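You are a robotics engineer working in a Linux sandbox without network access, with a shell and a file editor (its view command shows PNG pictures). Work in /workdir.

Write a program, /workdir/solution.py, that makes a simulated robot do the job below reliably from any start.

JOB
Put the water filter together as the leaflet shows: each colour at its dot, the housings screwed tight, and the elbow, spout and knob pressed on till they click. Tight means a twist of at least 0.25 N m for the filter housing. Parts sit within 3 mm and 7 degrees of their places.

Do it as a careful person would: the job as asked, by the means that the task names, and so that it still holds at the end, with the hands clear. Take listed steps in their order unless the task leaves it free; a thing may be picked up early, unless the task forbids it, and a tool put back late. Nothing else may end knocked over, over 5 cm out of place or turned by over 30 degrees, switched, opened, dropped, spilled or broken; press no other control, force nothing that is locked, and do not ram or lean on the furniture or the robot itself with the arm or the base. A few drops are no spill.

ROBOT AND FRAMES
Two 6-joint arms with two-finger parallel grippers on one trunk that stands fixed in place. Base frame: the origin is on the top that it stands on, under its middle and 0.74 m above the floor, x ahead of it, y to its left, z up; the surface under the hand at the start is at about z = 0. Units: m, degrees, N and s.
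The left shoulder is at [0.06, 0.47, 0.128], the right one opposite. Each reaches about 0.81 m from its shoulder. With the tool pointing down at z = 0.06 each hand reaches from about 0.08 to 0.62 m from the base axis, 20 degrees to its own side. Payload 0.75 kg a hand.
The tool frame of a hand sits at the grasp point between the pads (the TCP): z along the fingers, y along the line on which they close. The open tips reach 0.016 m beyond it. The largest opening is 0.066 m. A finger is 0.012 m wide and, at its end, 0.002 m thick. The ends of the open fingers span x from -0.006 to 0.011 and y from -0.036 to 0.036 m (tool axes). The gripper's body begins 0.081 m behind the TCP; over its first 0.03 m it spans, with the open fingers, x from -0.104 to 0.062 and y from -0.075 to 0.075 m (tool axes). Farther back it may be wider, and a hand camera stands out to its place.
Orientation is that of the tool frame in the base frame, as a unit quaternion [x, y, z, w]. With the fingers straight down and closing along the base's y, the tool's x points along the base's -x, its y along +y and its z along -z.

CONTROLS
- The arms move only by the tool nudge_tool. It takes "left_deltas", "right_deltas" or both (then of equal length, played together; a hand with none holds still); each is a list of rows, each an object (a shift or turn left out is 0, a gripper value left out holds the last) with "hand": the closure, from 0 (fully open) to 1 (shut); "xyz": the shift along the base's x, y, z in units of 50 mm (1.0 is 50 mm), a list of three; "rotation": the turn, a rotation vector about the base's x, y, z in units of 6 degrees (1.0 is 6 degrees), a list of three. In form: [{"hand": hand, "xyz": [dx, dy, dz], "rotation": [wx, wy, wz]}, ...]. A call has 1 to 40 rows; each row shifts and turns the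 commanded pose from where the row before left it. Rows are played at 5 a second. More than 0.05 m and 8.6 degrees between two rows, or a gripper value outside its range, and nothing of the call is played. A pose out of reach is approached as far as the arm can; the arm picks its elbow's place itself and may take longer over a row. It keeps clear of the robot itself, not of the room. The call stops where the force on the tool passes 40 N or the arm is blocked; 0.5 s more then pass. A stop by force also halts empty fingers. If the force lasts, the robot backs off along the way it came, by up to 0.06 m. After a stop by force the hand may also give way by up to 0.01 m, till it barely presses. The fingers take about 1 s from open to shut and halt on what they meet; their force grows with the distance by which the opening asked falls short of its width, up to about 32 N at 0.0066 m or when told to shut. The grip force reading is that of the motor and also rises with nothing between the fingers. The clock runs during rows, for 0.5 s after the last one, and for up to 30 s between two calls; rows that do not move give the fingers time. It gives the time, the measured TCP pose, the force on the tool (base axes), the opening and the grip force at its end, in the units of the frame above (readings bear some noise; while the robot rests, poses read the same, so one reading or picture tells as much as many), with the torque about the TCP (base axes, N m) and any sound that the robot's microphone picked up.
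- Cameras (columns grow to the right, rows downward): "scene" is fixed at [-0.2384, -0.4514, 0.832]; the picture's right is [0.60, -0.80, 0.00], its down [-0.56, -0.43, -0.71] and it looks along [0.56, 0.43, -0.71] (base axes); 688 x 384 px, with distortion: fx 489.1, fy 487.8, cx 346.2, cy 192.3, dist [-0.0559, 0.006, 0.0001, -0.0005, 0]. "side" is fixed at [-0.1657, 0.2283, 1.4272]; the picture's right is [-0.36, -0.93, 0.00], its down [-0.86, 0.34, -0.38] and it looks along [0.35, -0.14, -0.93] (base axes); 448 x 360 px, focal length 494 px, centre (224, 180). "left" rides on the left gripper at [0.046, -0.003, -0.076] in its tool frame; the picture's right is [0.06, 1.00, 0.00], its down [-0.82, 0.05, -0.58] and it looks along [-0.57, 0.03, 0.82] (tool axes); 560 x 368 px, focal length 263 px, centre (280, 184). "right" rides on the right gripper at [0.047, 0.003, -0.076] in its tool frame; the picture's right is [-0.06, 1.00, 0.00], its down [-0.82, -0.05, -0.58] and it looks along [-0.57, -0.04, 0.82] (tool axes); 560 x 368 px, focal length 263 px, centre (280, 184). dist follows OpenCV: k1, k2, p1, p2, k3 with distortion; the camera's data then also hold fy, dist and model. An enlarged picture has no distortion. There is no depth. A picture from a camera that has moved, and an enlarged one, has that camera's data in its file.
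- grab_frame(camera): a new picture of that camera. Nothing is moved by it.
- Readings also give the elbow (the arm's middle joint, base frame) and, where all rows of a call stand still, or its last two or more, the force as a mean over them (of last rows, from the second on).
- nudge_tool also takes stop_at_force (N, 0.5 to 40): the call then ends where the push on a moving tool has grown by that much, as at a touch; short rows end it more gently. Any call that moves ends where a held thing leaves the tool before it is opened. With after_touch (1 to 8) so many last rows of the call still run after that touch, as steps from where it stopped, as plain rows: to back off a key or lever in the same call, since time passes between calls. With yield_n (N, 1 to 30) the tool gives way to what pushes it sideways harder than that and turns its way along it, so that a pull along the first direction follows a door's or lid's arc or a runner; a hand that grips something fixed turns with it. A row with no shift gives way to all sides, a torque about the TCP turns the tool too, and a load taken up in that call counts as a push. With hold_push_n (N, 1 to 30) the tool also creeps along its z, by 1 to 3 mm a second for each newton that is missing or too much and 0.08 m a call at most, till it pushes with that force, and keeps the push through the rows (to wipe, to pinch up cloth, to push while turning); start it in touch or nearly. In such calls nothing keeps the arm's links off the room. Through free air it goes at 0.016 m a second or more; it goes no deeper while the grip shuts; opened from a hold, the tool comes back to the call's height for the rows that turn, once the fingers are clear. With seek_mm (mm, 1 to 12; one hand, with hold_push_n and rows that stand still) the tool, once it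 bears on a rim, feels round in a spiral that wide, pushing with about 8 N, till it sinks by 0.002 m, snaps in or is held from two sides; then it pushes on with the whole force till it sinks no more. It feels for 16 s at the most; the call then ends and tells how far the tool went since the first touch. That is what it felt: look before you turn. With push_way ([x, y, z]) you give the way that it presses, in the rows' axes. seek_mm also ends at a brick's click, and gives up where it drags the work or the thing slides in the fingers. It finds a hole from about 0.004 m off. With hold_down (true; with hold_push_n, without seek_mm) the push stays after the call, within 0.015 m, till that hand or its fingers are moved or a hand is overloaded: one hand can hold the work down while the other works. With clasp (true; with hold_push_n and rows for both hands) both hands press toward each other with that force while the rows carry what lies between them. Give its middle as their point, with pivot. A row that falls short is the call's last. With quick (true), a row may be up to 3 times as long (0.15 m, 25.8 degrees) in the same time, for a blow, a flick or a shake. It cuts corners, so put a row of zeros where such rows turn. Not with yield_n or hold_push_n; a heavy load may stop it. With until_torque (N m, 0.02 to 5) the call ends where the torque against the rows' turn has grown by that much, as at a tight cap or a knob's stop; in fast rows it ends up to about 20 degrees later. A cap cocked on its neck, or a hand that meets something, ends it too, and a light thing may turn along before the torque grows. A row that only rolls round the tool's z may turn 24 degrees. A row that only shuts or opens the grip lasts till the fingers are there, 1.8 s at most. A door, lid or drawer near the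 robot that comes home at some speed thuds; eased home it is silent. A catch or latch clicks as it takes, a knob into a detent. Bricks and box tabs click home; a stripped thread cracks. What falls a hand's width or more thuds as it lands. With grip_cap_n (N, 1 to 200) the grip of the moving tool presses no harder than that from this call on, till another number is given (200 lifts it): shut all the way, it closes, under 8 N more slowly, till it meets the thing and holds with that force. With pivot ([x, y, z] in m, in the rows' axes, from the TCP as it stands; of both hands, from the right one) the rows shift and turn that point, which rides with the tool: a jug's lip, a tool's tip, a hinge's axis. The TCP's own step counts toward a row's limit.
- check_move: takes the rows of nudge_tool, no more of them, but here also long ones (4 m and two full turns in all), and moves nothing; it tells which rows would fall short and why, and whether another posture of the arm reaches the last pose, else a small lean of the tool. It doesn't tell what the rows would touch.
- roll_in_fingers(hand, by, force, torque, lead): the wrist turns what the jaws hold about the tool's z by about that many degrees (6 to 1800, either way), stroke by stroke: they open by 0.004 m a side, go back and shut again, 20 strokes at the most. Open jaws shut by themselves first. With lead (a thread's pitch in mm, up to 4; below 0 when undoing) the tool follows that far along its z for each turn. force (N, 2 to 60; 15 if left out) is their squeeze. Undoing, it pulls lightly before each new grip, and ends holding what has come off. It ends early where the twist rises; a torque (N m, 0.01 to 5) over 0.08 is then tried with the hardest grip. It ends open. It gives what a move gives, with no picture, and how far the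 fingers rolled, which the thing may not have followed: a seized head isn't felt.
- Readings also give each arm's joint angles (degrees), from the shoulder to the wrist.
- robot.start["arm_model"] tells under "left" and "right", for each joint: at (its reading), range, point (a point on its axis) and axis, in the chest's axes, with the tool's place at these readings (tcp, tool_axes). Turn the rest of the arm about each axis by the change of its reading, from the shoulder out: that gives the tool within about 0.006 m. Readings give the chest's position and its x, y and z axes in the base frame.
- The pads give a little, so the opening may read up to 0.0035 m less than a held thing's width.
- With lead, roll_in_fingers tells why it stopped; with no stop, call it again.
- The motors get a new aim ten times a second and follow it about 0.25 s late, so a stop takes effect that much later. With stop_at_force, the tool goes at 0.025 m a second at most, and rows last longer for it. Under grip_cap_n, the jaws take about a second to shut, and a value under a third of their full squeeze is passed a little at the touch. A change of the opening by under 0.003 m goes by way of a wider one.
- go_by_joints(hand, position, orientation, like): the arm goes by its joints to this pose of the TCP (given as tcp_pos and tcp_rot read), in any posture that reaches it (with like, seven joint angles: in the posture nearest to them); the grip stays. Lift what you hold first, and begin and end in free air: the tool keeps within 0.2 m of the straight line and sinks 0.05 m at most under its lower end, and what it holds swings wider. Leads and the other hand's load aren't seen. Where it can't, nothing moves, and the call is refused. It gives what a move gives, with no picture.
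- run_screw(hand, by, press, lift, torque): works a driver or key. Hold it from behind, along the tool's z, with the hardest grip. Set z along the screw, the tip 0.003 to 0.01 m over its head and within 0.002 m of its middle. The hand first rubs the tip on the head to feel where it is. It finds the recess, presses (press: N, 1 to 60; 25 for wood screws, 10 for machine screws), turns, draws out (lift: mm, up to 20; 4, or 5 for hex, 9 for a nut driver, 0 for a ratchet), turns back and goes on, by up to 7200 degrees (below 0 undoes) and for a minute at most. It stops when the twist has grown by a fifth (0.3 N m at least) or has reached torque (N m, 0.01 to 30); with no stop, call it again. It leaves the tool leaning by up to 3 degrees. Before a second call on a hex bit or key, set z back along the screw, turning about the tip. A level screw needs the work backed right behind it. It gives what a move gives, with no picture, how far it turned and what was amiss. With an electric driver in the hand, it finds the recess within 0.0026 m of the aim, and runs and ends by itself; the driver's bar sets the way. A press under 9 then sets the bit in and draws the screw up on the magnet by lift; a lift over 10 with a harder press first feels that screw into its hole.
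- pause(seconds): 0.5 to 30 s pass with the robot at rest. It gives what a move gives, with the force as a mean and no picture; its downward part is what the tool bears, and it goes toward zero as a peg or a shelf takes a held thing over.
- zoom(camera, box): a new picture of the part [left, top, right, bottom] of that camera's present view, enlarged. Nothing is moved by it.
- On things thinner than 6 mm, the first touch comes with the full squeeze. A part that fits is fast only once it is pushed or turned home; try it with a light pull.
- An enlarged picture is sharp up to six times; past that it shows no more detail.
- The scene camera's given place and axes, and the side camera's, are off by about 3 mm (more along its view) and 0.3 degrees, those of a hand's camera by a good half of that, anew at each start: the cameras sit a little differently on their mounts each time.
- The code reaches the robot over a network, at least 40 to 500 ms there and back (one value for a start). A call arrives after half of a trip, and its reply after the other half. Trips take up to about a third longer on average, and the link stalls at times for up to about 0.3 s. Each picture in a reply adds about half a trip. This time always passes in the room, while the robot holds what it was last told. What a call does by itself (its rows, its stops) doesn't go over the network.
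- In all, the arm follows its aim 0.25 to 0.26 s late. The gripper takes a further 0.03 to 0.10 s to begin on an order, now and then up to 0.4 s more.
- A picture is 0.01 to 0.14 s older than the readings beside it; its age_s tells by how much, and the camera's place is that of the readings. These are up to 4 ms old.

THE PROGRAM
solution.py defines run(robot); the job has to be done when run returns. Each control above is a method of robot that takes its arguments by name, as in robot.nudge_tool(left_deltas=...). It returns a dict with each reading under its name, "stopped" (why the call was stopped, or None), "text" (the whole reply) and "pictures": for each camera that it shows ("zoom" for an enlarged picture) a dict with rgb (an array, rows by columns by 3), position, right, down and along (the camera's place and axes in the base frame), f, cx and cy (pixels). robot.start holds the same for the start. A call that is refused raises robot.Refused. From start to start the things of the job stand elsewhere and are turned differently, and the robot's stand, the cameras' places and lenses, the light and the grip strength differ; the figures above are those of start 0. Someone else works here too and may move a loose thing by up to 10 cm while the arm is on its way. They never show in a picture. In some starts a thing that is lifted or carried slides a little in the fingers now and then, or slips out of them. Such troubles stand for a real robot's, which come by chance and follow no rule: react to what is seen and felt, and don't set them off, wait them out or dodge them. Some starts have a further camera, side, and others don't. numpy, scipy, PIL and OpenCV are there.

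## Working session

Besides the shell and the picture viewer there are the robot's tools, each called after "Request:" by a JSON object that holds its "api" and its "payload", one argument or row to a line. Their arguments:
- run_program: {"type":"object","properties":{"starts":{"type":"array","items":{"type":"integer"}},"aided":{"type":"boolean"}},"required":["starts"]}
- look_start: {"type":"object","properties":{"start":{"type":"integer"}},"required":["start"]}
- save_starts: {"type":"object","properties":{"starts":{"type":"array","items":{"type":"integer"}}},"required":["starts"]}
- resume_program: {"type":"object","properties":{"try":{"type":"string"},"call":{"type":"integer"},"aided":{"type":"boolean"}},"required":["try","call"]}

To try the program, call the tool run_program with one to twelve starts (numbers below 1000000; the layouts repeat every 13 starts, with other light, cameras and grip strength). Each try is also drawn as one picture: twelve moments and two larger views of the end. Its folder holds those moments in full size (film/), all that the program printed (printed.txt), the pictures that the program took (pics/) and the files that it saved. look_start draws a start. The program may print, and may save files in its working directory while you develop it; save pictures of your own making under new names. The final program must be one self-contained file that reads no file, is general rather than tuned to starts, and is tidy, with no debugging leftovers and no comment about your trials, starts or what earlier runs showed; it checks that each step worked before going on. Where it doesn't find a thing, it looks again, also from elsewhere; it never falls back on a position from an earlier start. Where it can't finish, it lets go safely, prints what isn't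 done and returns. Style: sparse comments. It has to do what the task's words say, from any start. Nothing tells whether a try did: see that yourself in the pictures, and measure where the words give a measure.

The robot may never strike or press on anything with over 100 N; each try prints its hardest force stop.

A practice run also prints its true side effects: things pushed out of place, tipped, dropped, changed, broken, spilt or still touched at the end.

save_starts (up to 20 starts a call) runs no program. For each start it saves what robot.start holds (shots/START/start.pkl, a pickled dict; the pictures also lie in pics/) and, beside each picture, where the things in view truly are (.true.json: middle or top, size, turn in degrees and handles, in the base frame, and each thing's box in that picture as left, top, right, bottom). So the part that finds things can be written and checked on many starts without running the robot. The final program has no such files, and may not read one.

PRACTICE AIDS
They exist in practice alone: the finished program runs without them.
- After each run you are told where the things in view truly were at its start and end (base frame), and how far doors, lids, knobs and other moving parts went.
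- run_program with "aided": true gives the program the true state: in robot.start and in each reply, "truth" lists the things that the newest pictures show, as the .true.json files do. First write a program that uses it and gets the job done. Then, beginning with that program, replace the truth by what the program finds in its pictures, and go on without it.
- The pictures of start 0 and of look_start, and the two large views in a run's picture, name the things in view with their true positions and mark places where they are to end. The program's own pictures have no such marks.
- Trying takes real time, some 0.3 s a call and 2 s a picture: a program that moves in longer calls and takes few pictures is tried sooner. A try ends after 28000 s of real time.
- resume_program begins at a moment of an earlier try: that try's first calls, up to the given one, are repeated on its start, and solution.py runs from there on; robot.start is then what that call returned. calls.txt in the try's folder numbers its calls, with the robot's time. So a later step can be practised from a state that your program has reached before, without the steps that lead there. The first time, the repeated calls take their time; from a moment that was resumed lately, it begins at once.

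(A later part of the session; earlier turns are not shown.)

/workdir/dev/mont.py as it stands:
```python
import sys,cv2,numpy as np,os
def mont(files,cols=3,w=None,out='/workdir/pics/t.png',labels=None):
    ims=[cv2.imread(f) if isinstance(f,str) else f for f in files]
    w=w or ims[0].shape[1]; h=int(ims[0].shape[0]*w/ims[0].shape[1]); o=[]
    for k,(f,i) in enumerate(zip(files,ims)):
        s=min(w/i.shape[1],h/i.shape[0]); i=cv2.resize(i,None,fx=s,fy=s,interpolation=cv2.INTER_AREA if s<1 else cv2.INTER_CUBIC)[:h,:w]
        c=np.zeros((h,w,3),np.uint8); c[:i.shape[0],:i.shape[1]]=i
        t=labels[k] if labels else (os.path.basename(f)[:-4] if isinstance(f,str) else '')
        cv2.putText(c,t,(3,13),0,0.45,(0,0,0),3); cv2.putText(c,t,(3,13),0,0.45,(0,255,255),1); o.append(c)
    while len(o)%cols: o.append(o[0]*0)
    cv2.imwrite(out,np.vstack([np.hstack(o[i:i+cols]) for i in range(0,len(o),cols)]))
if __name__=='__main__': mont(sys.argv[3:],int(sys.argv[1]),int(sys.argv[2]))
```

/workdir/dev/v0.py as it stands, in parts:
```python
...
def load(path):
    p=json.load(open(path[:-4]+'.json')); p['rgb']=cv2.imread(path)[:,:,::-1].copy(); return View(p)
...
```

View /workdir/pics/end_a.png

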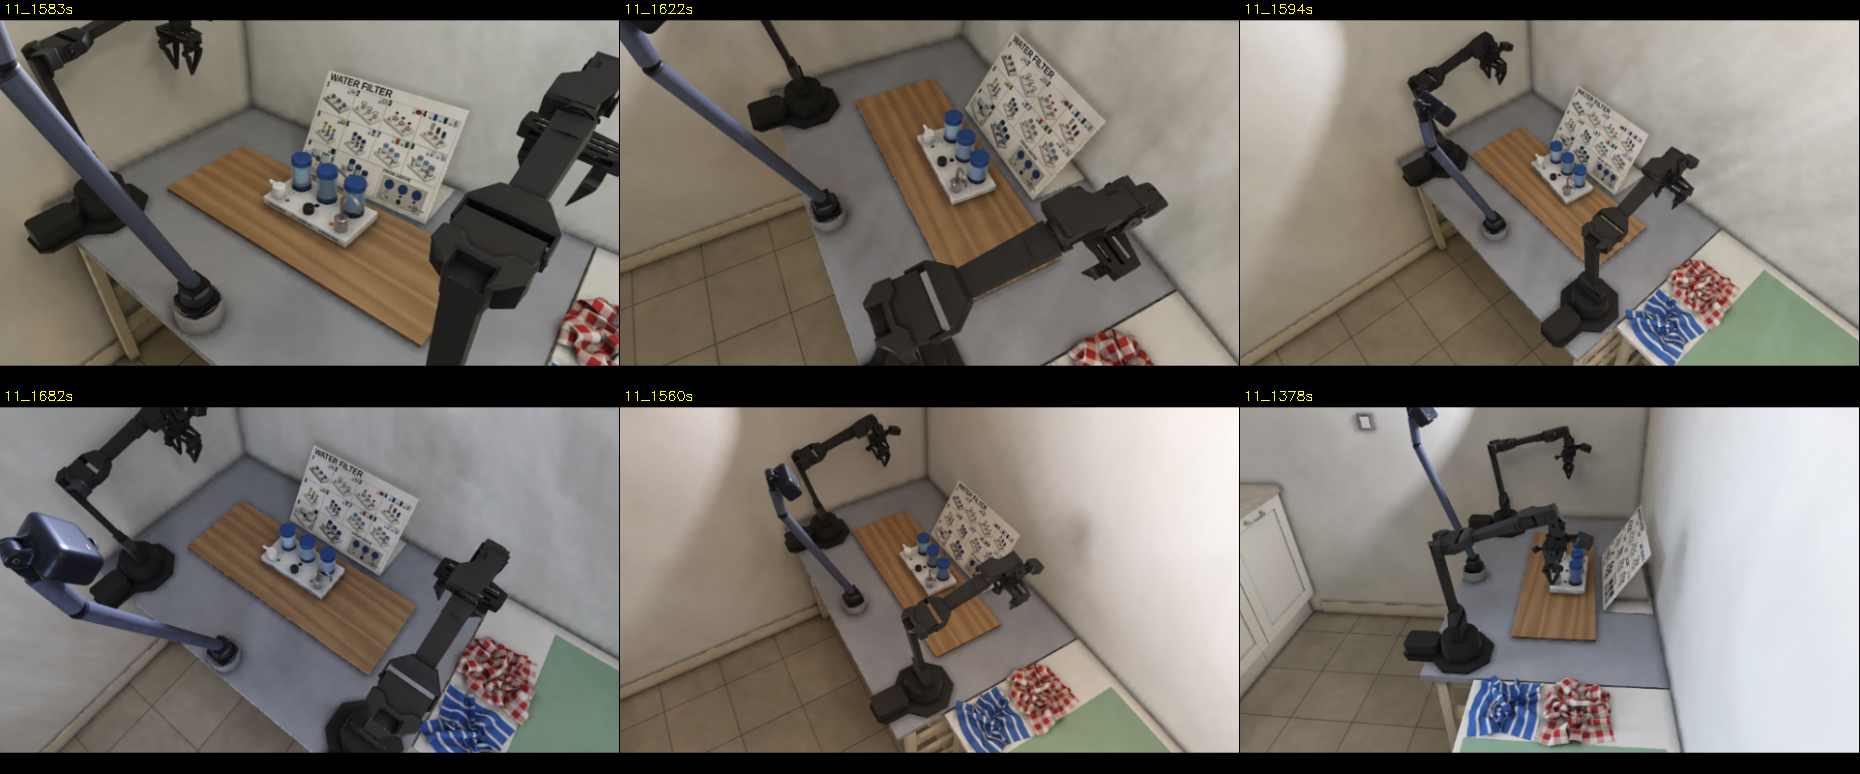

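View /workdir/pics/end_b.png

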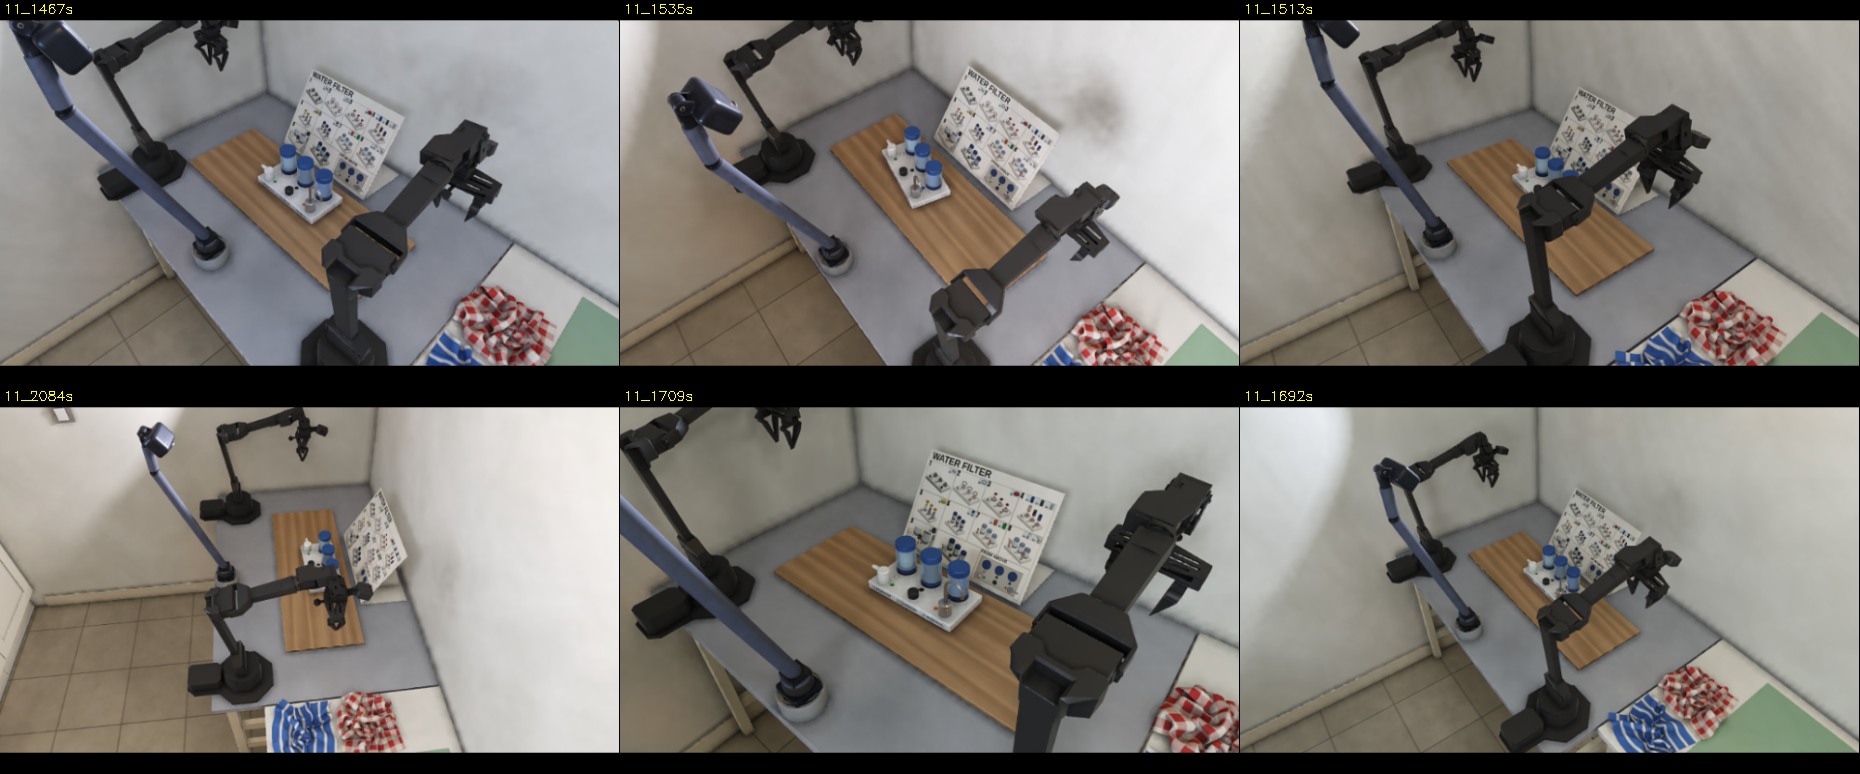

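View /workdir/runs/042_start58/film.png

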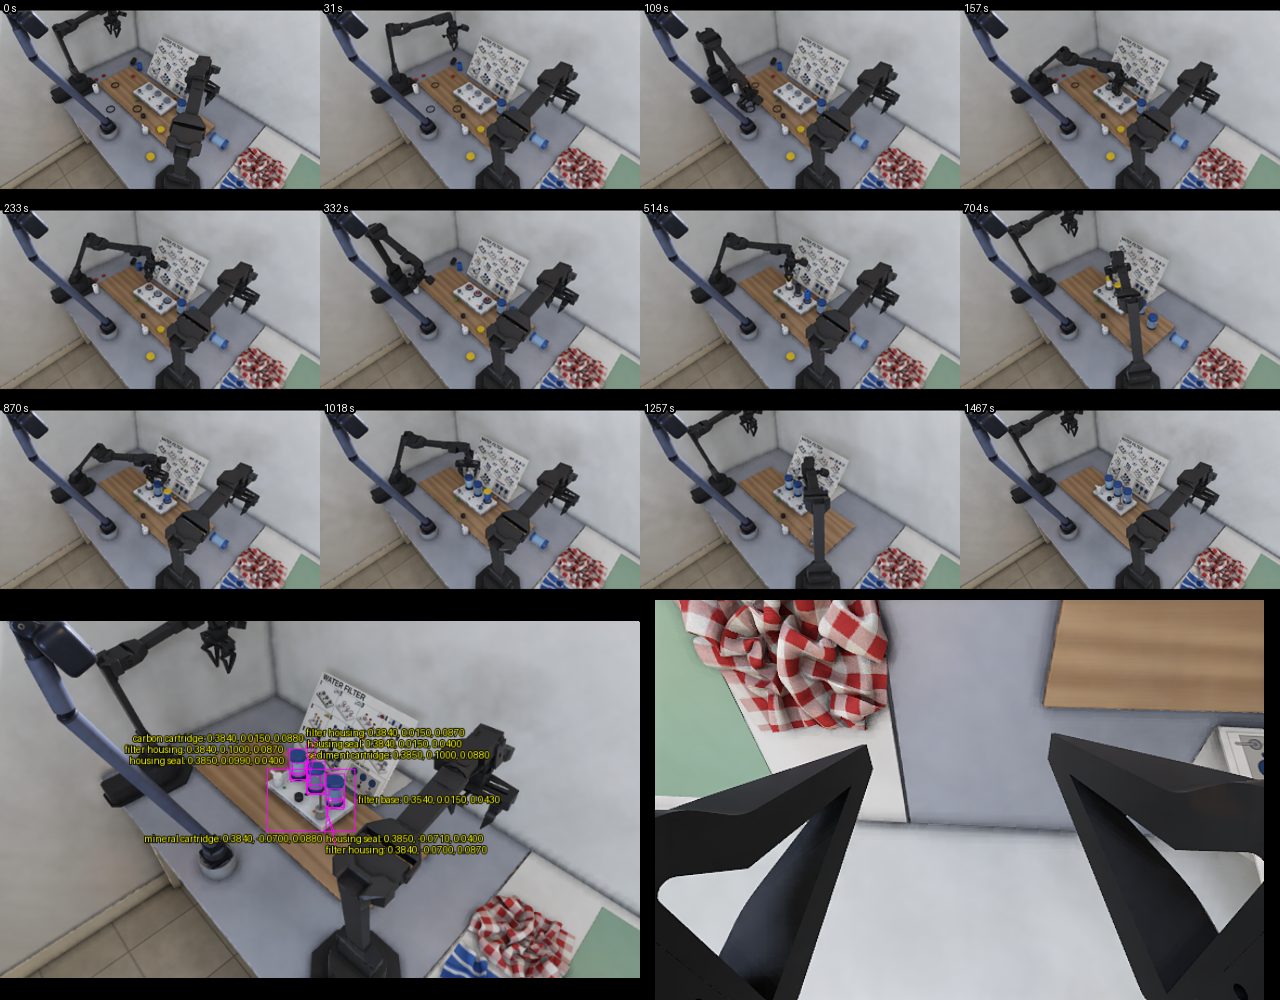

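```bash
cd /workdir/runs/042_start58; ls pics | head -6; cat pics/$(ls pics | grep json | sed -n 200p); echo; grep -n go_by_joints calls.txt | awk '{print $1,$2}' | tr '\n' ';' | cut -c1-3000; echo; grep -n "def sync" -B2 -A14 ../../dev/src/e_arm.py; sed -n 120,250p ../../dev/src/e_arm.py
```

```text
000_left.json
000_left.png
000_right.json
000_right.png
000_scene.json
000_scene.png
{"position": [0.1894, -0.0282, 0.1179], "right": [-0.9163, 0.3952, 0.066], "down": [0.3615, 0.7443, 0.5617], "along": [0.1729, 0.5385, -0.8247], "f": 263.0, "cx": 280.0, "cy": 184.0, "age_s": 0.024}
3:3 1.4;5:5 2.2;486:486 523.5;487:487 524.3;491:491 528.6;507:507 547.4;509:509 548.9;579:579 598.5;581:581 600.0;755:755 749.3;836:836 892.5;1269:1269 1455.2;1274:1274 1459.9;

85-        return (np.array([0.26, 0.17 + 0.085 * load, 0.55, 0.15, 0.2, 0.3]) * way - [0, 0.15 * load, 0.6, 0, 0.07, 0]) * DEG
86-
87:    def sync(self):
88-        """Sets the command to where the arm is, as it is not known after a stop."""
89-        self.command, self.way = self.q + self.slack(self.q, 0), np.zeros(6)
90-        T = chain(self.side, self.command)[2]
91-        with contextlib.suppress(Trouble):
92-            self.rig.call('go_by_joints', hand=self.side, position=T[:3, 3].tolist(), like=np.insert(self.q / DEG, 2, 0).tolist(),
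93-                          orientation=Rotation.from_matrix(T[:3, :3]).as_quat().tolist())
94-
95-    def rows(self, path, step):
96-        """Rows that carry the command along joint waypoints, in steps of at most that length."""
97-        extra = (self.command - self.q - self.slack(self.q, self.way)) * (np.abs(path - self.q) < SHORT).all()
98-        rows, before = [], self.q
99-        for q in path:
100-            self.way = np.clip(self.way + (q - before) / (0.08 * DEG), -1, 1)
101-            goal, before = q + self.slack(q, self.way) + extra, q
        for waypoints, limit in ((path, 0.009), (path[-1:], 0.015)):
            self.play(self.rows(waypoints, step))
            miss = log_pose(inv(self.reading) @ chain(self.side, path[-1])[2])
            if not free or (norm(miss[:3]) < limit and norm(miss[3:]) < 3 * DEG):
                return
            self.rig.note('ASTRAY', miss[:3] * 1e3, miss[3:] / DEG, self.force) #D
            self.sync()
        raise Trouble(f'the {self.side} arm falls short')

    def line(self, goal, step=0.02):
        start = self.T
        count = int(norm(goal[:3, 3] - start[:3, 3]) / step + 1)
        turn = rot_vector(goal[:3, :3] @ start[:3, :3].T)
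        self.sweep([pose(rot(turn * s) @ start[:3, :3], start[:3, 3] + s * (goal[:3, 3] - start[:3, 3]))
                    for s in np.arange(1, count + 1) / count])

    def sweep(self, poses, free=True):
        path = [self.nearly(T) for T in poses]
        if any(q is None for q in path):
            raise Trouble(f'the {self.side} arm cannot reach')
        self.follow(path, free=free)

    def plumb(self, shift, point):
        """Shifts that point of the tool a little, sparing the waist and the elbow, which stick and jump."""
        origins, axes = joint_axes(chain(self.side, self.q + self.calibration.bend(self.side, self.q)))
        J = np.cross(axes, apply(self.T, point) - origins).T
        J *= [abs(unit(J[:, 0]) @ shift) > 2.5 * MM, shift[2] != 0, 0, 1, 1, 0]
        J[2] *= shift[2] != 0
        self.follow([self.q + np.linalg.solve(J.T @ J + 1e-5 * np.eye(6), J.T @ shift)], 0.008, free=False)

    def trim(self, point, spot, across=0.6 * MM):
        """Brings that point of the tool over the spot, and no lower than it."""
        for _ in range(6):
            miss = spot - apply(self.T, point)
            self.rig.note('  trim', miss * -1e3, self.force) #D
            if norm(miss[:2]) < across and miss[2] < 2.5 * MM:
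                return
            self.plumb(np.r_[0.8 * miss[:2], miss[2] * (miss[2] >= 2.5 * MM)], point)

    def lower(self, point, spot, step, steer=True, patience=0.009):
        """Steps that point of the tool down to the spot, or till it bears on something; returns the height left."""
        idle, borne = 0, self.force[2]
        while True:
            miss = spot - apply(self.T, point)
            if miss[2] > -1 * MM or idle > patience or (idle > 1.5 * MM and self.force[2] > borne + 15):
                return -miss[2]
            drop = min(step, 0.8 * MM - miss[2])
            self.plumb(np.r_[0.6 * miss[:2] * (steer and norm(miss[:2]) > 0.6 * MM), -drop], point)
            idle = max(0, idle + 0.8 * drop + apply(self.T, point)[2] - spot[2] + miss[2])
            self.rig.note('  low', (apply(self.T, point) - spot) * 1e3, self.force) #D

    def grip(self, gap):
        self.play([{'hand': float(np.clip(1 - gap / OPEN, 0, 1))}])

    def holds(self):
        return self.held is not None and self.gap > 2 * self.held.shape.radius - 0.005

    def clearance(self, q, obstacles, gap=None):
        balls = self.balls(q, gap)
        if self.held:
            tool = chain(self.side, q + self.calibration.x[self.calibration.offset[self.side]])[2]
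            points = apply(tool @ self.grasp, self.held.shape.hull)
            points = np.vstack([points, points - UP * self.held.shape.slide])
            balls = np.vstack([balls, np.c_[points, np.zeros(len(points))]])
        return min(obstacles.clearance(balls).min(), self.folded(balls))

    @staticmethod
    def folded(balls):
        """The room between the hand and the upper arm."""
        upper, hand = balls[:len(UPPER_BALLS):2], balls[len(UPPER_BALLS) + len(FORE_BALLS)::3]
        return (norm(upper[:, None, :3] - hand[:, :3], axis=2) - upper[:, 3:] - hand[:, 3]).min()

    def cramped(self, q, gap):
        """The room between the hand and the arm's foot by the readings, which the robot's own guard goes by."""
        balls = arm_balls(self.side, q, gap)[len(UPPER_BALLS):]
        out, up = norm(balls[:, :2] - SHOULDER[self.side][:2], axis=1) - FOOT[0], balls[:, 2] - FOOT[1]
        return (np.hypot(np.maximum(out, 0), np.maximum(up, 0)) - balls[:, 3]).min()

    def raised(self, q, lift):
        found = self.nearly(moved(self.calibration.tool(self.side, q), UP * lift), (0, 5, 10, -10, 20, -20, 30))
        return found if found is not None and np.abs(found - q).max() < 90 * DEG else None

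    def route(self, goal, obstacles):
        """Joint waypoints to the goal that keep clear of everything, and low if a part is held; or None."""
        ends = [(self.calibration.tool(self.side, q)[:3, 3], self.clearance(q, obstacles)) for q in (self.q, goal)]

        def clear(a, b, margin=0.014):
            count = int(np.abs((b - a) * [1, 1, 1, 0.5, 0.5, 0.3]).max() / (1.3 * DEG)) + 1
            for i in sorted(range(1, count + 1), key=lambda n: -(n & -n)):
                q = a + (b - a) * i / count
                here = chain(self.side, q + self.calibration.x[self.calibration.offset[self.side]])[2][:3, 3]
                need = min([margin] + [room - 0.003 + 0.15 * norm(here - end) for end, room in ends])
                if self.clearance(q, obstacles) < need:
                    return False
            return True

        path = None if ends[1][1] < min(ends[0][1], -0.012) else self.way_round(goal, clear, [end[2] for end, _ in ends])
        return self.kept_low(path, clear) if path and self.held else path

    def way_round(self, goal, clear, heights):
        """Straight, else over the things, else by way of some posture in between."""
        if clear(self.q, goal):
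            return [goal]
        for level in np.arange(0.06, 0.36, 0.03):
            vias = [self.raised(q, level - z) if level > z + 0.005 else q for q, z in zip((self.q, goal), heights)]
            if all(q is not None for q in vias) and clear(*vias) and clear(self.q, vias[0]) and clear(vias[1], goal):
                return [q for q in vias if q is not self.q and q is not goal] + [goal]
        chance = np.random.default_rng(0)
        for lift in (0.03, 0.08, 0.15, 0.22):
            a, b = (self.raised(q, lift) for q in (self.q, goal))
            a, b = a if a is not None and clear(self.q, a) else self.q, b if b is not None and clear(b, goal) else goal
            for _ in range(60):
                via = np.clip(a + (b - a) * chance.uniform(0, 1, 6) + chance.normal(0, 20 * DEG, 6), JOINT_LOW, JOINT_HIGH)
                if clear(via, via) and clear(a, via) and clear(via, b):
                    return [a, via, b, goal]

    def kept_low(self, path, clear):
        """The same track, as close over the things as is safe, so that a part that slips does not fall far."""
        points = [self.q]
        for q in path:
            last = points[-1]
            length = norm((chain(self.side, q)[2] - chain(self.side, last)[2])[:2, 3])
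            count = int(max(length / 0.03, np.abs(q - last).max() / (30 * DEG))) + 1
            points += [last + (q - last) * (i + 1) / count for i in range(count)]
        for drop, i in itertools.product([0.03] * 7 + [0.015, 0.008], range(1, len(points) - 1)):
            q = self.raised(points[i], -drop)
            if q is not None and clear(q, q, 0.02) and clear(points[i - 1], q) and clear(q, points[i + 1]):
                points[i] = q
        return points[1:]
```

```bash
cd /workdir/runs/042_start58; sed -n '470,512p;566,584p' calls.txt | tr '\n' ';'; echo; python - <<'EOF'
import glob,json,os
calls=[l.split() for l in open('calls.txt')]
pics=sorted(glob.glob('pics/*.json'))
print(len(pics),[os.path.basename(p) for p in pics[:12]])
pc=[c for c in calls if c[3] in('grab_frame','zoom')]
print(len(pc))
pics=[p for p in pics if not os.path.basename(p).startswith('000')]
for c,p in zip(pc,pics):
    if 476<int(c[0])<512 or 570<int(c[0])<590: print(c[0],c[1],c[3],os.path.basename(p),json.load(open(p))['position'],json.load(open(p))['along'])
EOF
for s in 032 045 058; do :; done; grep -n "PLAN cap\|PLAN housing" ../039_start32/out.txt ../037_start19/out.txt | cut -c1-150
```

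```text
470 506.7 s nudge_tool;471 507.9 s nudge_tool;472 508.6 s nudge_tool;473 508.7 s grab_frame;474 508.8 s zoom;475 509.6 s nudge_tool;476 510.4 s nudge_tool;477 511.2 s nudge_tool;478 511.9 s nudge_tool;479 514.2 s nudge_tool;480 515.7 s nudge_tool;481 515.8 s grab_frame;482 516.0 s zoom;483 519.0 s nudge_tool;484 519.8 s nudge_tool;485 522.1 s nudge_tool;486 523.5 s go_by_joints;487 524.3 s go_by_joints;488 525.1 s nudge_tool;489 526.4 s nudge_tool;490 527.8 s nudge_tool;491 528.6 s go_by_joints;492 529.4 s nudge_tool;493 530.7 s nudge_tool;494 531.5 s nudge_tool;495 532.5 s nudge_tool;496 534.6 s nudge_tool;497 534.7 s grab_frame;498 538.3 s nudge_tool;499 538.4 s grab_frame;500 540.6 s nudge_tool;501 540.7 s grab_frame;502 542.5 s nudge_tool;503 542.5 s zoom;504 542.6 s zoom;505 544.1 s nudge_tool;506 546.6 s nudge_tool;507 547.4 s go_by_joints;508 548.1 s nudge_tool;509 548.9 s go_by_joints;510 549.6 s nudge_tool;511 550.8 s nudge_tool;512 551.6 s nudge_tool;566 590.9 s zoom;567 591.0 s zoom;568 591.1 s zoom;569 591.3 s zoom;570 591.4 s zoom;571 591.5 s zoom;572 591.6 s zoom;573 591.7 s zoom;574 591.8 s zoom;575 591.9 s zoom;576 591.9 s zoom;577 594.9 s nudge_tool;578 597.2 s nudge_tool;579 598.5 s go_by_joints;580 599.3 s nudge_tool;581 600.0 s go_by_joints;582 600.8 s nudge_tool;583 602.2 s nudge_tool;584 603.0 s nudge_tool;
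426 ['000_left.json', '000_right.json', '000_scene.json', '000_side.json', '001_scene.json', '002_side.json', '004_left.json', '006_right.json', '008_zoom.json', '009_zoom.json', '010_zoom.json', '011_zoom.json']
422
481 515.8 grab_frame 246_left.json [0.3513, 0.1262, 0.1955] [0.4133, -0.3676, -0.8331]
482 516.0 zoom 247_zoom.json [0.3513, 0.1262, 0.1956] [0.4134, -0.3676, -0.833]
497 534.7 grab_frame 251_left.json [0.2145, 0.4377, 0.1333] [0.405, 0.4269, -0.8086]
499 538.4 grab_frame 252_zoom.json [0.2142, 0.4377, 0.1331] [0.4051, 0.4269, -0.8085]
501 540.7 grab_frame 254_left.json [0.2175, 0.4404, 0.106] [0.4029, 0.419, -0.8137]
503 542.5 zoom 255_zoom.json [0.2176, 0.4404, 0.1058] [0.4032, 0.419, -0.8136]
504 542.6 zoom 263_left.json [0.3578, 0.0494, 0.1768] [0.3087, -0.4764, -0.8233]
571 591.5 zoom 398_left.json [0.3477, 0.2876, 0.1484] [0.6168, -0.3226, -0.718]
572 591.6 zoom 399_zoom.json [0.3477, 0.2876, 0.1483] [0.6168, -0.3226, -0.718]
573 591.7 zoom 405_left.json [0.3544, 0.0617, 0.2216] [0.3445, -0.5826, -0.7361]
574 591.8 zoom 406_zoom.json [0.3544, 0.0616, 0.2217] [0.3441, -0.5825, -0.7363]
575 591.9 zoom 414_left.json [0.3565, 0.0632, 0.1977] [0.3378, -0.5797, -0.7416]
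576 591.9 zoom 415_zoom.json [0.3565, 0.0632, 0.1977] [0.3377, -0.5796, -0.7417]
587 606.0 grab_frame 425_left.json [0.3564, 0.0654, 0.2283] [0.3255, -0.5721, -0.7529]
589 609.6 grab_frame 426_zoom.json [0.3564, 0.0654, 0.2285] [0.3253, -0.572, -0.7531]
../039_start32/out.txt:304:447@578 PLAN cap [-85.,31.] right False 1.13 0.33 0.00 [215.9,-190.3,17.5]
../039_start32/out.txt:315:468@610 PLAN cap [-85.,31.] left True 0.04 0.00 0.00 [200.1,21.8,18.]
../039_start32/out.txt:340:498@648 PLAN cap [0.,31.] right True 0.52 14.86 15.00 [312.1,-232.7,17.1]
../039_start32/out.txt:368:531@685 PLAN cap [85.,31.] right True 0.14 0.18 0.00 [69.2,-272.7,5.4]
../039_start32/out.txt:397:566@726 PLAN housing [0.,31.] right True 0.83 22.12 22.00 [401.,-173.7,56.1]
../039_start32/out.txt:481:674@925 PLAN housing [-85.,31.] right False 1.05 8.16 8.00 [401.5,-260.2,55.9]
../039_start32/out.txt:492:695@960 PLAN housing [-85.,31.] left True 0.03 0.00 0.00 [219.,20.3,56.5]
../039_start32/out.txt:578:803@1156 PLAN housing [85.,31.] right False 1.78 46.18 44.00 [389.,-462.4,23.8]
../039_start32/out.txt:590:825@1189 PLAN housing [85.,31.] right True 0.13 8.00 8.00 [402.9,-239.9,56.5]
../037_start19/out.txt:305:459@636 PLAN cap [-85.,31.] right False 1.13 0.31 0.00 [214.3,-191.7,17.5]
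../037_start19/out.txt:316:480@670 PLAN cap [-85.,31.] left True 0.04 0.00 0.00 [200.5,20.7,18.]
../037_start19/out.txt:343:513@715 PLAN cap [0.,31.] right True 0.51 14.88 15.00 [309.8,-234.8,17.]
../037_start19/out.txt:373:548@759 PLAN cap [85.,31.] right True 0.14 0.21 0.00 [67.,-273.7,5.4]
../037_start19/out.txt:399:579@798 PLAN housing [0.,31.] right True 0.83 21.97 22.00 [398.9,-175.2,56.2]
../037_start19/out.txt:494:699@1025 PLAN housing [-85.,31.] right False 1.05 7.93 8.00 [398.9,-261.6,55.8]
../037_start19/out.txt:504:719@1059 PLAN housing [-85.,31.] left True 0.03 0.00 0.00 [220.4,20.,56.5]
../037_start19/out.txt:513:744@1096 PLAN housing [-85.,31.] left True 0.03 0.16 0.00 [219.8,20.5,56.2]
../037_start19/out.txt:590:842@1294 PLAN housing [85.,31.] right False 1.78 46.15 44.00 [386.,-464.3,23.9]
../037_start19/out.txt:603:871@1338 PLAN housing [85.,31.] right False 1.82 60.14 30.00 [491.6,-493.,22.]
../037_start19/out.txt:610:890@1369 PLAN housing [85.,31.] right False 1.80 60.16 30.00 [490.8,-492.5,23.1]
../037_start19/out.txt:617:963@1441 PLAN housing [85.,31.] right False 1.81 59.99 30.00 [490.,-493.4,22.3]
../037_start19/out.txt:624:1036@1531 PLAN housing [85.,31.] right False 1.81 59.99 30.00 [490.3,-493.5,22.3]
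../037_start19/out.txt:631:1109@1621 PLAN housing [85.,31.] right False 1.80 59.91 30.00 [490.,-493.4,22.4]
../037_start19/out.txt:638:1182@1711 PLAN housing [85.,31.] right False 1.81 59.95 30.00 [490.3,-493.6,22.1]
../037_start19/out.txt:645:1255@1802 PLAN housing [85.,31.] right False 1.81 59.95 30.00 [490.2,-493.5,22.]
../037_start19/out.txt:652:1328@1893 PLAN housing [85.,31.] right False 1.80 59.93 30.00 [490.1,-493.3,22.5]
../037_start19/out.txt:659:1401@1984 PLAN housing [85.,31.] right False 1.81 59.97 30.00 [490.4,-493.3,22.]
../037_start19/out.txt:666:1474@2074 PLAN housing [85.,31.] right False 1.80 59.94 30.00 [489.9,-493.4,22.4]
```

```bash
cd /workdir/runs/042_start58; python - <<'EOF'
import glob,json,os
for p in sorted(glob.glob('pics/*.json'),key=lambda p:int(os.path.basename(p).split('_')[0])):
    n=int(os.path.basename(p).split('_')[0])
    if 478<n<640 and 'zoom' not in p:
        j=json.load(open(p)); print(os.path.basename(p),j['position'],j['along'])
EOF
sed -n '512,566p;585,640p' calls.txt | awk '{printf "%s:%s:%s ",$1,$2,substr($4,1,2)}'; sed -n 50,120p ../../dev/src/e_arm.py
```

```text
482_right.json [0.1895, -0.0244, 0.1337] [0.1765, 0.5278, -0.8308]
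492_left.json [0.1876, 0.06, 0.1477] [0.1702, -0.5591, -0.8115]
495_left.json [0.1888, 0.0634, 0.1189] [0.1698, -0.5582, -0.8121]
502_left.json [0.3515, 0.1289, 0.2253] [0.4263, -0.3913, -0.8156]
511_left.json [0.352, 0.1284, 0.2113] [0.4117, -0.3686, -0.8335]
520_left.json [0.3545, 0.1254, 0.246] [0.4188, -0.3669, -0.8307]
536_right.json [0.2329, -0.2099, 0.3238] [0.4718, -0.2035, -0.8579]
538_right.json [0.3252, -0.3172, 0.3176] [-0.1007, 0.611, -0.7852]
540_right.json [0.1764, -0.3516, 0.275] [0.6159, 0.5204, -0.5916]
555_right.json [0.234, -0.2081, 0.3242] [0.476, -0.2062, -0.8549]
557_right.json [0.3271, -0.3162, 0.3188] [-0.1008, 0.611, -0.7852]
559_right.json [0.1783, -0.3502, 0.274] [0.6141, 0.5258, -0.5885]
564_left.json [0.3682, 0.2625, 0.3226] [0.5802, 0.0573, -0.8125]
566_left.json [0.4103, 0.4049, 0.3261] [0.5066, 0.2857, -0.8135]
568_left.json [0.2053, 0.3901, 0.3237] [0.5444, 0.1973, -0.8153]
571_left.json [0.196, 0.2927, 0.3375] [0.2522, -0.0933, -0.9632]
573_left.json [0.0787, 0.1704, 0.3232] [0.4138, -0.4058, -0.8149]
575_left.json [0.2037, 0.2311, 0.3248] [0.5565, -0.163, -0.8148]
578_right.json [0.4132, -0.3524, 0.3257] [0.3515, 0.4837, -0.8016]
580_right.json [0.4146, -0.5056, 0.3257] [0.5152, 0.3, -0.8028]
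582_right.json [0.223, -0.4816, 0.3249] [0.4665, 0.3837, -0.797]
584_right.json [0.1637, -0.3985, 0.3255] [0.0751, 0.5935, -0.8014]
586_right.json [0.1744, -0.1989, 0.3262] [-0.1417, 0.5758, -0.8053]
588_right.json [0.2768, -0.2969, 0.3263] [0.1426, 0.5826, -0.8002]
629_right.json [0.2334, -0.2084, 0.3244] [0.4743, -0.2029, -0.8567]
631_right.json [0.3254, -0.3147, 0.3181] [-0.1016, 0.612, -0.7843]
633_right.json [0.1768, -0.3501, 0.2756] [0.6164, 0.5239, -0.5879]
638_left.json [0.366, 0.2588, 0.3227] [0.5807, 0.0584, -0.8121]
512:551.6:nu 513:552.6:nu 514:554.7:nu 515:554.8:gr 516:558.4:nu 517:558.5:gr 518:560.7:nu 519:560.7:gr 520:562.6:nu 521:562.6:zo 522:562.7:zo 523:566.2:nu 524:566.2:gr 525:567.7:nu 526:567.7:gr 527:569.3:nu 528:569.4:gr 529:571.3:nu 530:571.4:gr 531:573.0:nu 532:573.0:gr 533:574.5:nu 534:574.5:gr 535:576.5:nu 536:578.5:nu 537:578.5:gr 538:580.0:nu 539:580.0:gr 540:581.6:nu 541:581.7:gr 542:583.5:nu 543:583.6:gr 544:585.2:nu 545:585.2:gr 546:586.7:nu 547:586.7:gr 548:589.3:nu 549:589.4:zo 550:589.5:zo 551:589.5:zo 552:589.6:zo 553:589.7:zo 554:589.8:zo 555:589.9:zo 556:590.0:zo 557:590.1:zo 558:590.2:zo 559:590.3:zo 560:590.4:zo 561:590.5:zo 562:590.5:zo 563:590.6:zo 564:590.7:zo 565:590.8:zo 566:590.9:zo 585:603.7:nu 586:605.9:nu 587:606.0:gr 588:609.6:nu 589:609.6:gr 590:611.8:nu 591:611.9:gr 592:613.7:nu 593:613.8:zo 594:613.9:zo 595:617.1:nu 596:617.2:gr 597:618.7:nu 598:618.8:gr 599:620.4:nu 600:620.4:gr 601:622.2:nu 602:622.4:gr 603:624.0:nu 604:624.0:gr 605:625.4:nu 606:625.5:gr 607:627.5:nu 608:629.5:nu 609:629.5:gr 610:631.0:nu 611:631.0:gr 612:632.6:nu 613:632.7:gr 614:634.5:nu 615:634.6:gr 616:636.2:nu 617:636.2:gr 618:637.6:nu 619:637.7:gr 620:640.3:nu 621:640.4:zo 622:640.5:zo 623:640.5:zo 624:640.6:zo 625:640.7:zo 626:640.8:zo 627:640.9:zo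 628:641.0:zo 629:641.1:zo 630:641.2:zo 631:641.3:zo 632:641.4:zo 633:641.5:zo 634:641.5:zo 635:641.6:zo 636:641.7:zo 637:641.8:zo 638:641.9:zo 639:642.0:zo 640:642.1:zo         self.held = self.grasp = None

    def read(self, reply):
        self.reading = pose(Rotation.from_quat(reply[self.side + '_tcp_rot']).as_matrix(), reply[self.side + '_tcp_pos'])
        self.q = joints_for(self.side, self.reading)
        self.gap, self.force = reply[self.side + '_finger_gap'], np.array(reply[self.side + '_force'])
        self.twist = reply[self.side + '_wrist_torque'][2]

    @property
    def T(self):
        return self.calibration.tool(self.side, self.q)

    def solve(self, T, exact=True):
        """The joint angles for a pose, or None if it is out of reach; plans, not exact, keep some reach in hand."""
        true = joints_for(self.side, T)
        q = true - self.calibration.x[self.calibration.offset[self.side]]
        if exact:
            q = true - self.calibration.bend(self.side, q)
        inside = (q > JOINT_LOW).all() and (q < JOINT_HIGH).all() and true[2] > JOINT_LOW[2] - 5 * DEG
        return q if inside and norm(T[:3, 3] - T[:3, 2] * HAND - SHOULDER[self.side]) < (0.604 if exact else 0.595) else None

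    def nearly(self, T, leans=(0, 1.5, 3, 5, 8)):
        """Joint angles for the pose; the tool leans out about its tips if the reach asks for it."""
        tips = apply(T, TIP)
        hinge = np.cross(unit((tips - SHOULDER[self.side]) * [1, 1, 0]), UP)
        options = (self.solve(pose(rot(hinge * lean * DEG), tips) @ pose(None, -tips) @ T) for lean in leans)
        return next((q for q in options if q is not None), None)

    def balls(self, q=None, gap=None):
        q = self.q if q is None else q
        return arm_balls(self.side, q + self.calibration.x[self.calibration.offset[self.side]], self.gap if gap is None else gap)

    def slack(self, q, way):
        """How far the command must lead each joint, against friction and weight, when it moves that way."""
        load = gravity_torque(self.side, q)[1]
        return (np.array([0.26, 0.17 + 0.085 * load, 0.55, 0.15, 0.2, 0.3]) * way - [0, 0.15 * load, 0.6, 0, 0.07, 0]) * DEG

    def sync(self):
        """Sets the command to where the arm is, as it is not known after a stop."""
        self.command, self.way = self.q + self.slack(self.q, 0), np.zeros(6)
        T = chain(self.side, self.command)[2]
        with contextlib.suppress(Trouble):
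            self.rig.call('go_by_joints', hand=self.side, position=T[:3, 3].tolist(), like=np.insert(self.q / DEG, 2, 0).tolist(),
                          orientation=Rotation.from_matrix(T[:3, :3]).as_quat().tolist())

    def rows(self, path, step):
        """Rows that carry the command along joint waypoints, in steps of at most that length."""
        extra = (self.command - self.q - self.slack(self.q, self.way)) * (np.abs(path - self.q) < SHORT).all()
        rows, before = [], self.q
        for q in path:
            self.way = np.clip(self.way + (q - before) / (0.08 * DEG), -1, 1)
            goal, before = q + self.slack(q, self.way) + extra, q
            for count in itertools.count(1):
                poses = [chain(self.side, self.command + (goal - self.command) * i / count)[2] for i in range(count + 1)]
                moves = np.array([np.r_[b[:3, 3] - a[:3, 3], rot_vector(b[:3, :3] @ a[:3, :3].T)] for a, b in zip(poses, poses[1:])])
                if norm(moves[:, :3], axis=1).max() < step and norm(moves[:, 3:], axis=1).max() < 8.4 * DEG:
                    break
            rows += [{'xyz': (m[:3] / 0.05).tolist(), 'rotation': (m[3:] / (6 * DEG)).tolist()} for m in moves]
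            self.command = goal
        return rows

    def play(self, rows):
        for first in range(0, len(rows), 40):
            reply = self.rig.call('nudge_tool', **{self.side + '_deltas': rows[first:first + 40]})
            if reply['stopped']:
                self.sync()
                raise Trouble(f"the {self.side} arm was stopped: {reply['stopped']}")

    def follow(self, path, step=0.048, free=True):
        """Moves along joint waypoints; in free air it must arrive."""
        for waypoints, limit in ((path, 0.009), (path[-1:], 0.015)):
```

```bash
cd /workdir/runs/042_start58; python - <<'EOF'
import glob,json,os
for p in sorted(glob.glob('pics/*.json'),key=lambda p:int(os.path.basename(p).split('_')[0])):
    n=int(os.path.basename(p).split('_')[0])
    if 650<n<800 and 'zoom' not in p:
        j=json.load(open(p)); print(os.path.basename(p),j['position'],j['along'])
EOF
ls pics | grep png | sort -n | awk -F_ '$1>530 && $1<562' | tr '\n' ' '; cd ../../dev; P=../runs/042_start58/pics; python mont.py 3 600 $P/536_right.png $P/538_right.png $P/540_right.png $P/629_right.png $P/631_right.png $P/633_right.png
```

```text
651_right.json [0.4115, -0.3536, 0.3263] [0.3527, 0.4811, -0.8026]
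653_right.json [0.4127, -0.5048, 0.3253] [0.5149, 0.3024, -0.8021]
655_right.json [0.2203, -0.4797, 0.3266] [0.4625, 0.3831, -0.7996]
658_right.json [0.1648, -0.3966, 0.3244] [0.0754, 0.5934, -0.8014]
660_right.json [0.1763, -0.1992, 0.3241] [-0.1429, 0.5793, -0.8025]
662_right.json [0.275, -0.299, 0.3269] [0.1358, 0.5788, -0.8041]
694_right.json [0.0805, -0.3141, 0.1382] [-0.2496, 0.5358, -0.8066]
697_right.json [0.0822, -0.3174, 0.1072] [-0.2417, 0.5381, -0.8075]
706_right.json [0.3617, -0.1108, 0.2311] [0.2965, 0.4786, -0.8265]
715_right.json [0.3646, -0.1068, 0.2146] [0.2819, 0.4626, -0.8405]
721_right.json [0.3676, -0.1042, 0.2453] [0.2731, 0.456, -0.8471]
725_right.json [0.2535, -0.2835, 0.1331] [0.5835, 0.4839, -0.6522]
728_right.json [0.259, -0.2772, 0.1088] [0.5881, 0.4913, -0.6425]
737_right.json [0.3504, -0.0428, 0.2153] [0.4003, 0.6458, -0.6502]
747_right.json [0.3535, -0.04, 0.2032] [0.3914, 0.6344, -0.6665]
755_right.json [0.3489, -0.0461, 0.2341] [0.3825, 0.6329, -0.6732]
760_right.json [0.3337, -0.2385, 0.1951] [0.6317, 0.5396, -0.5566]
763_right.json [0.3415, -0.2319, 0.1647] [0.6309, 0.5405, -0.5566]
774_right.json [0.3484, -0.0486, 0.2816] [0.4379, 0.6914, -0.5746]
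784_right.json [0.348, -0.0446, 0.2551] [0.4379, 0.678, -0.5904]
795_right.json [0.3385, -0.0609, 0.2352] [0.4431, 0.6869, -0.5761]
536_right.png 538_right.png 540_right.png 543_zoom.png 544_zoom.png 555_right.png 557_right.png 559_right.png 561_zoom.png 
```

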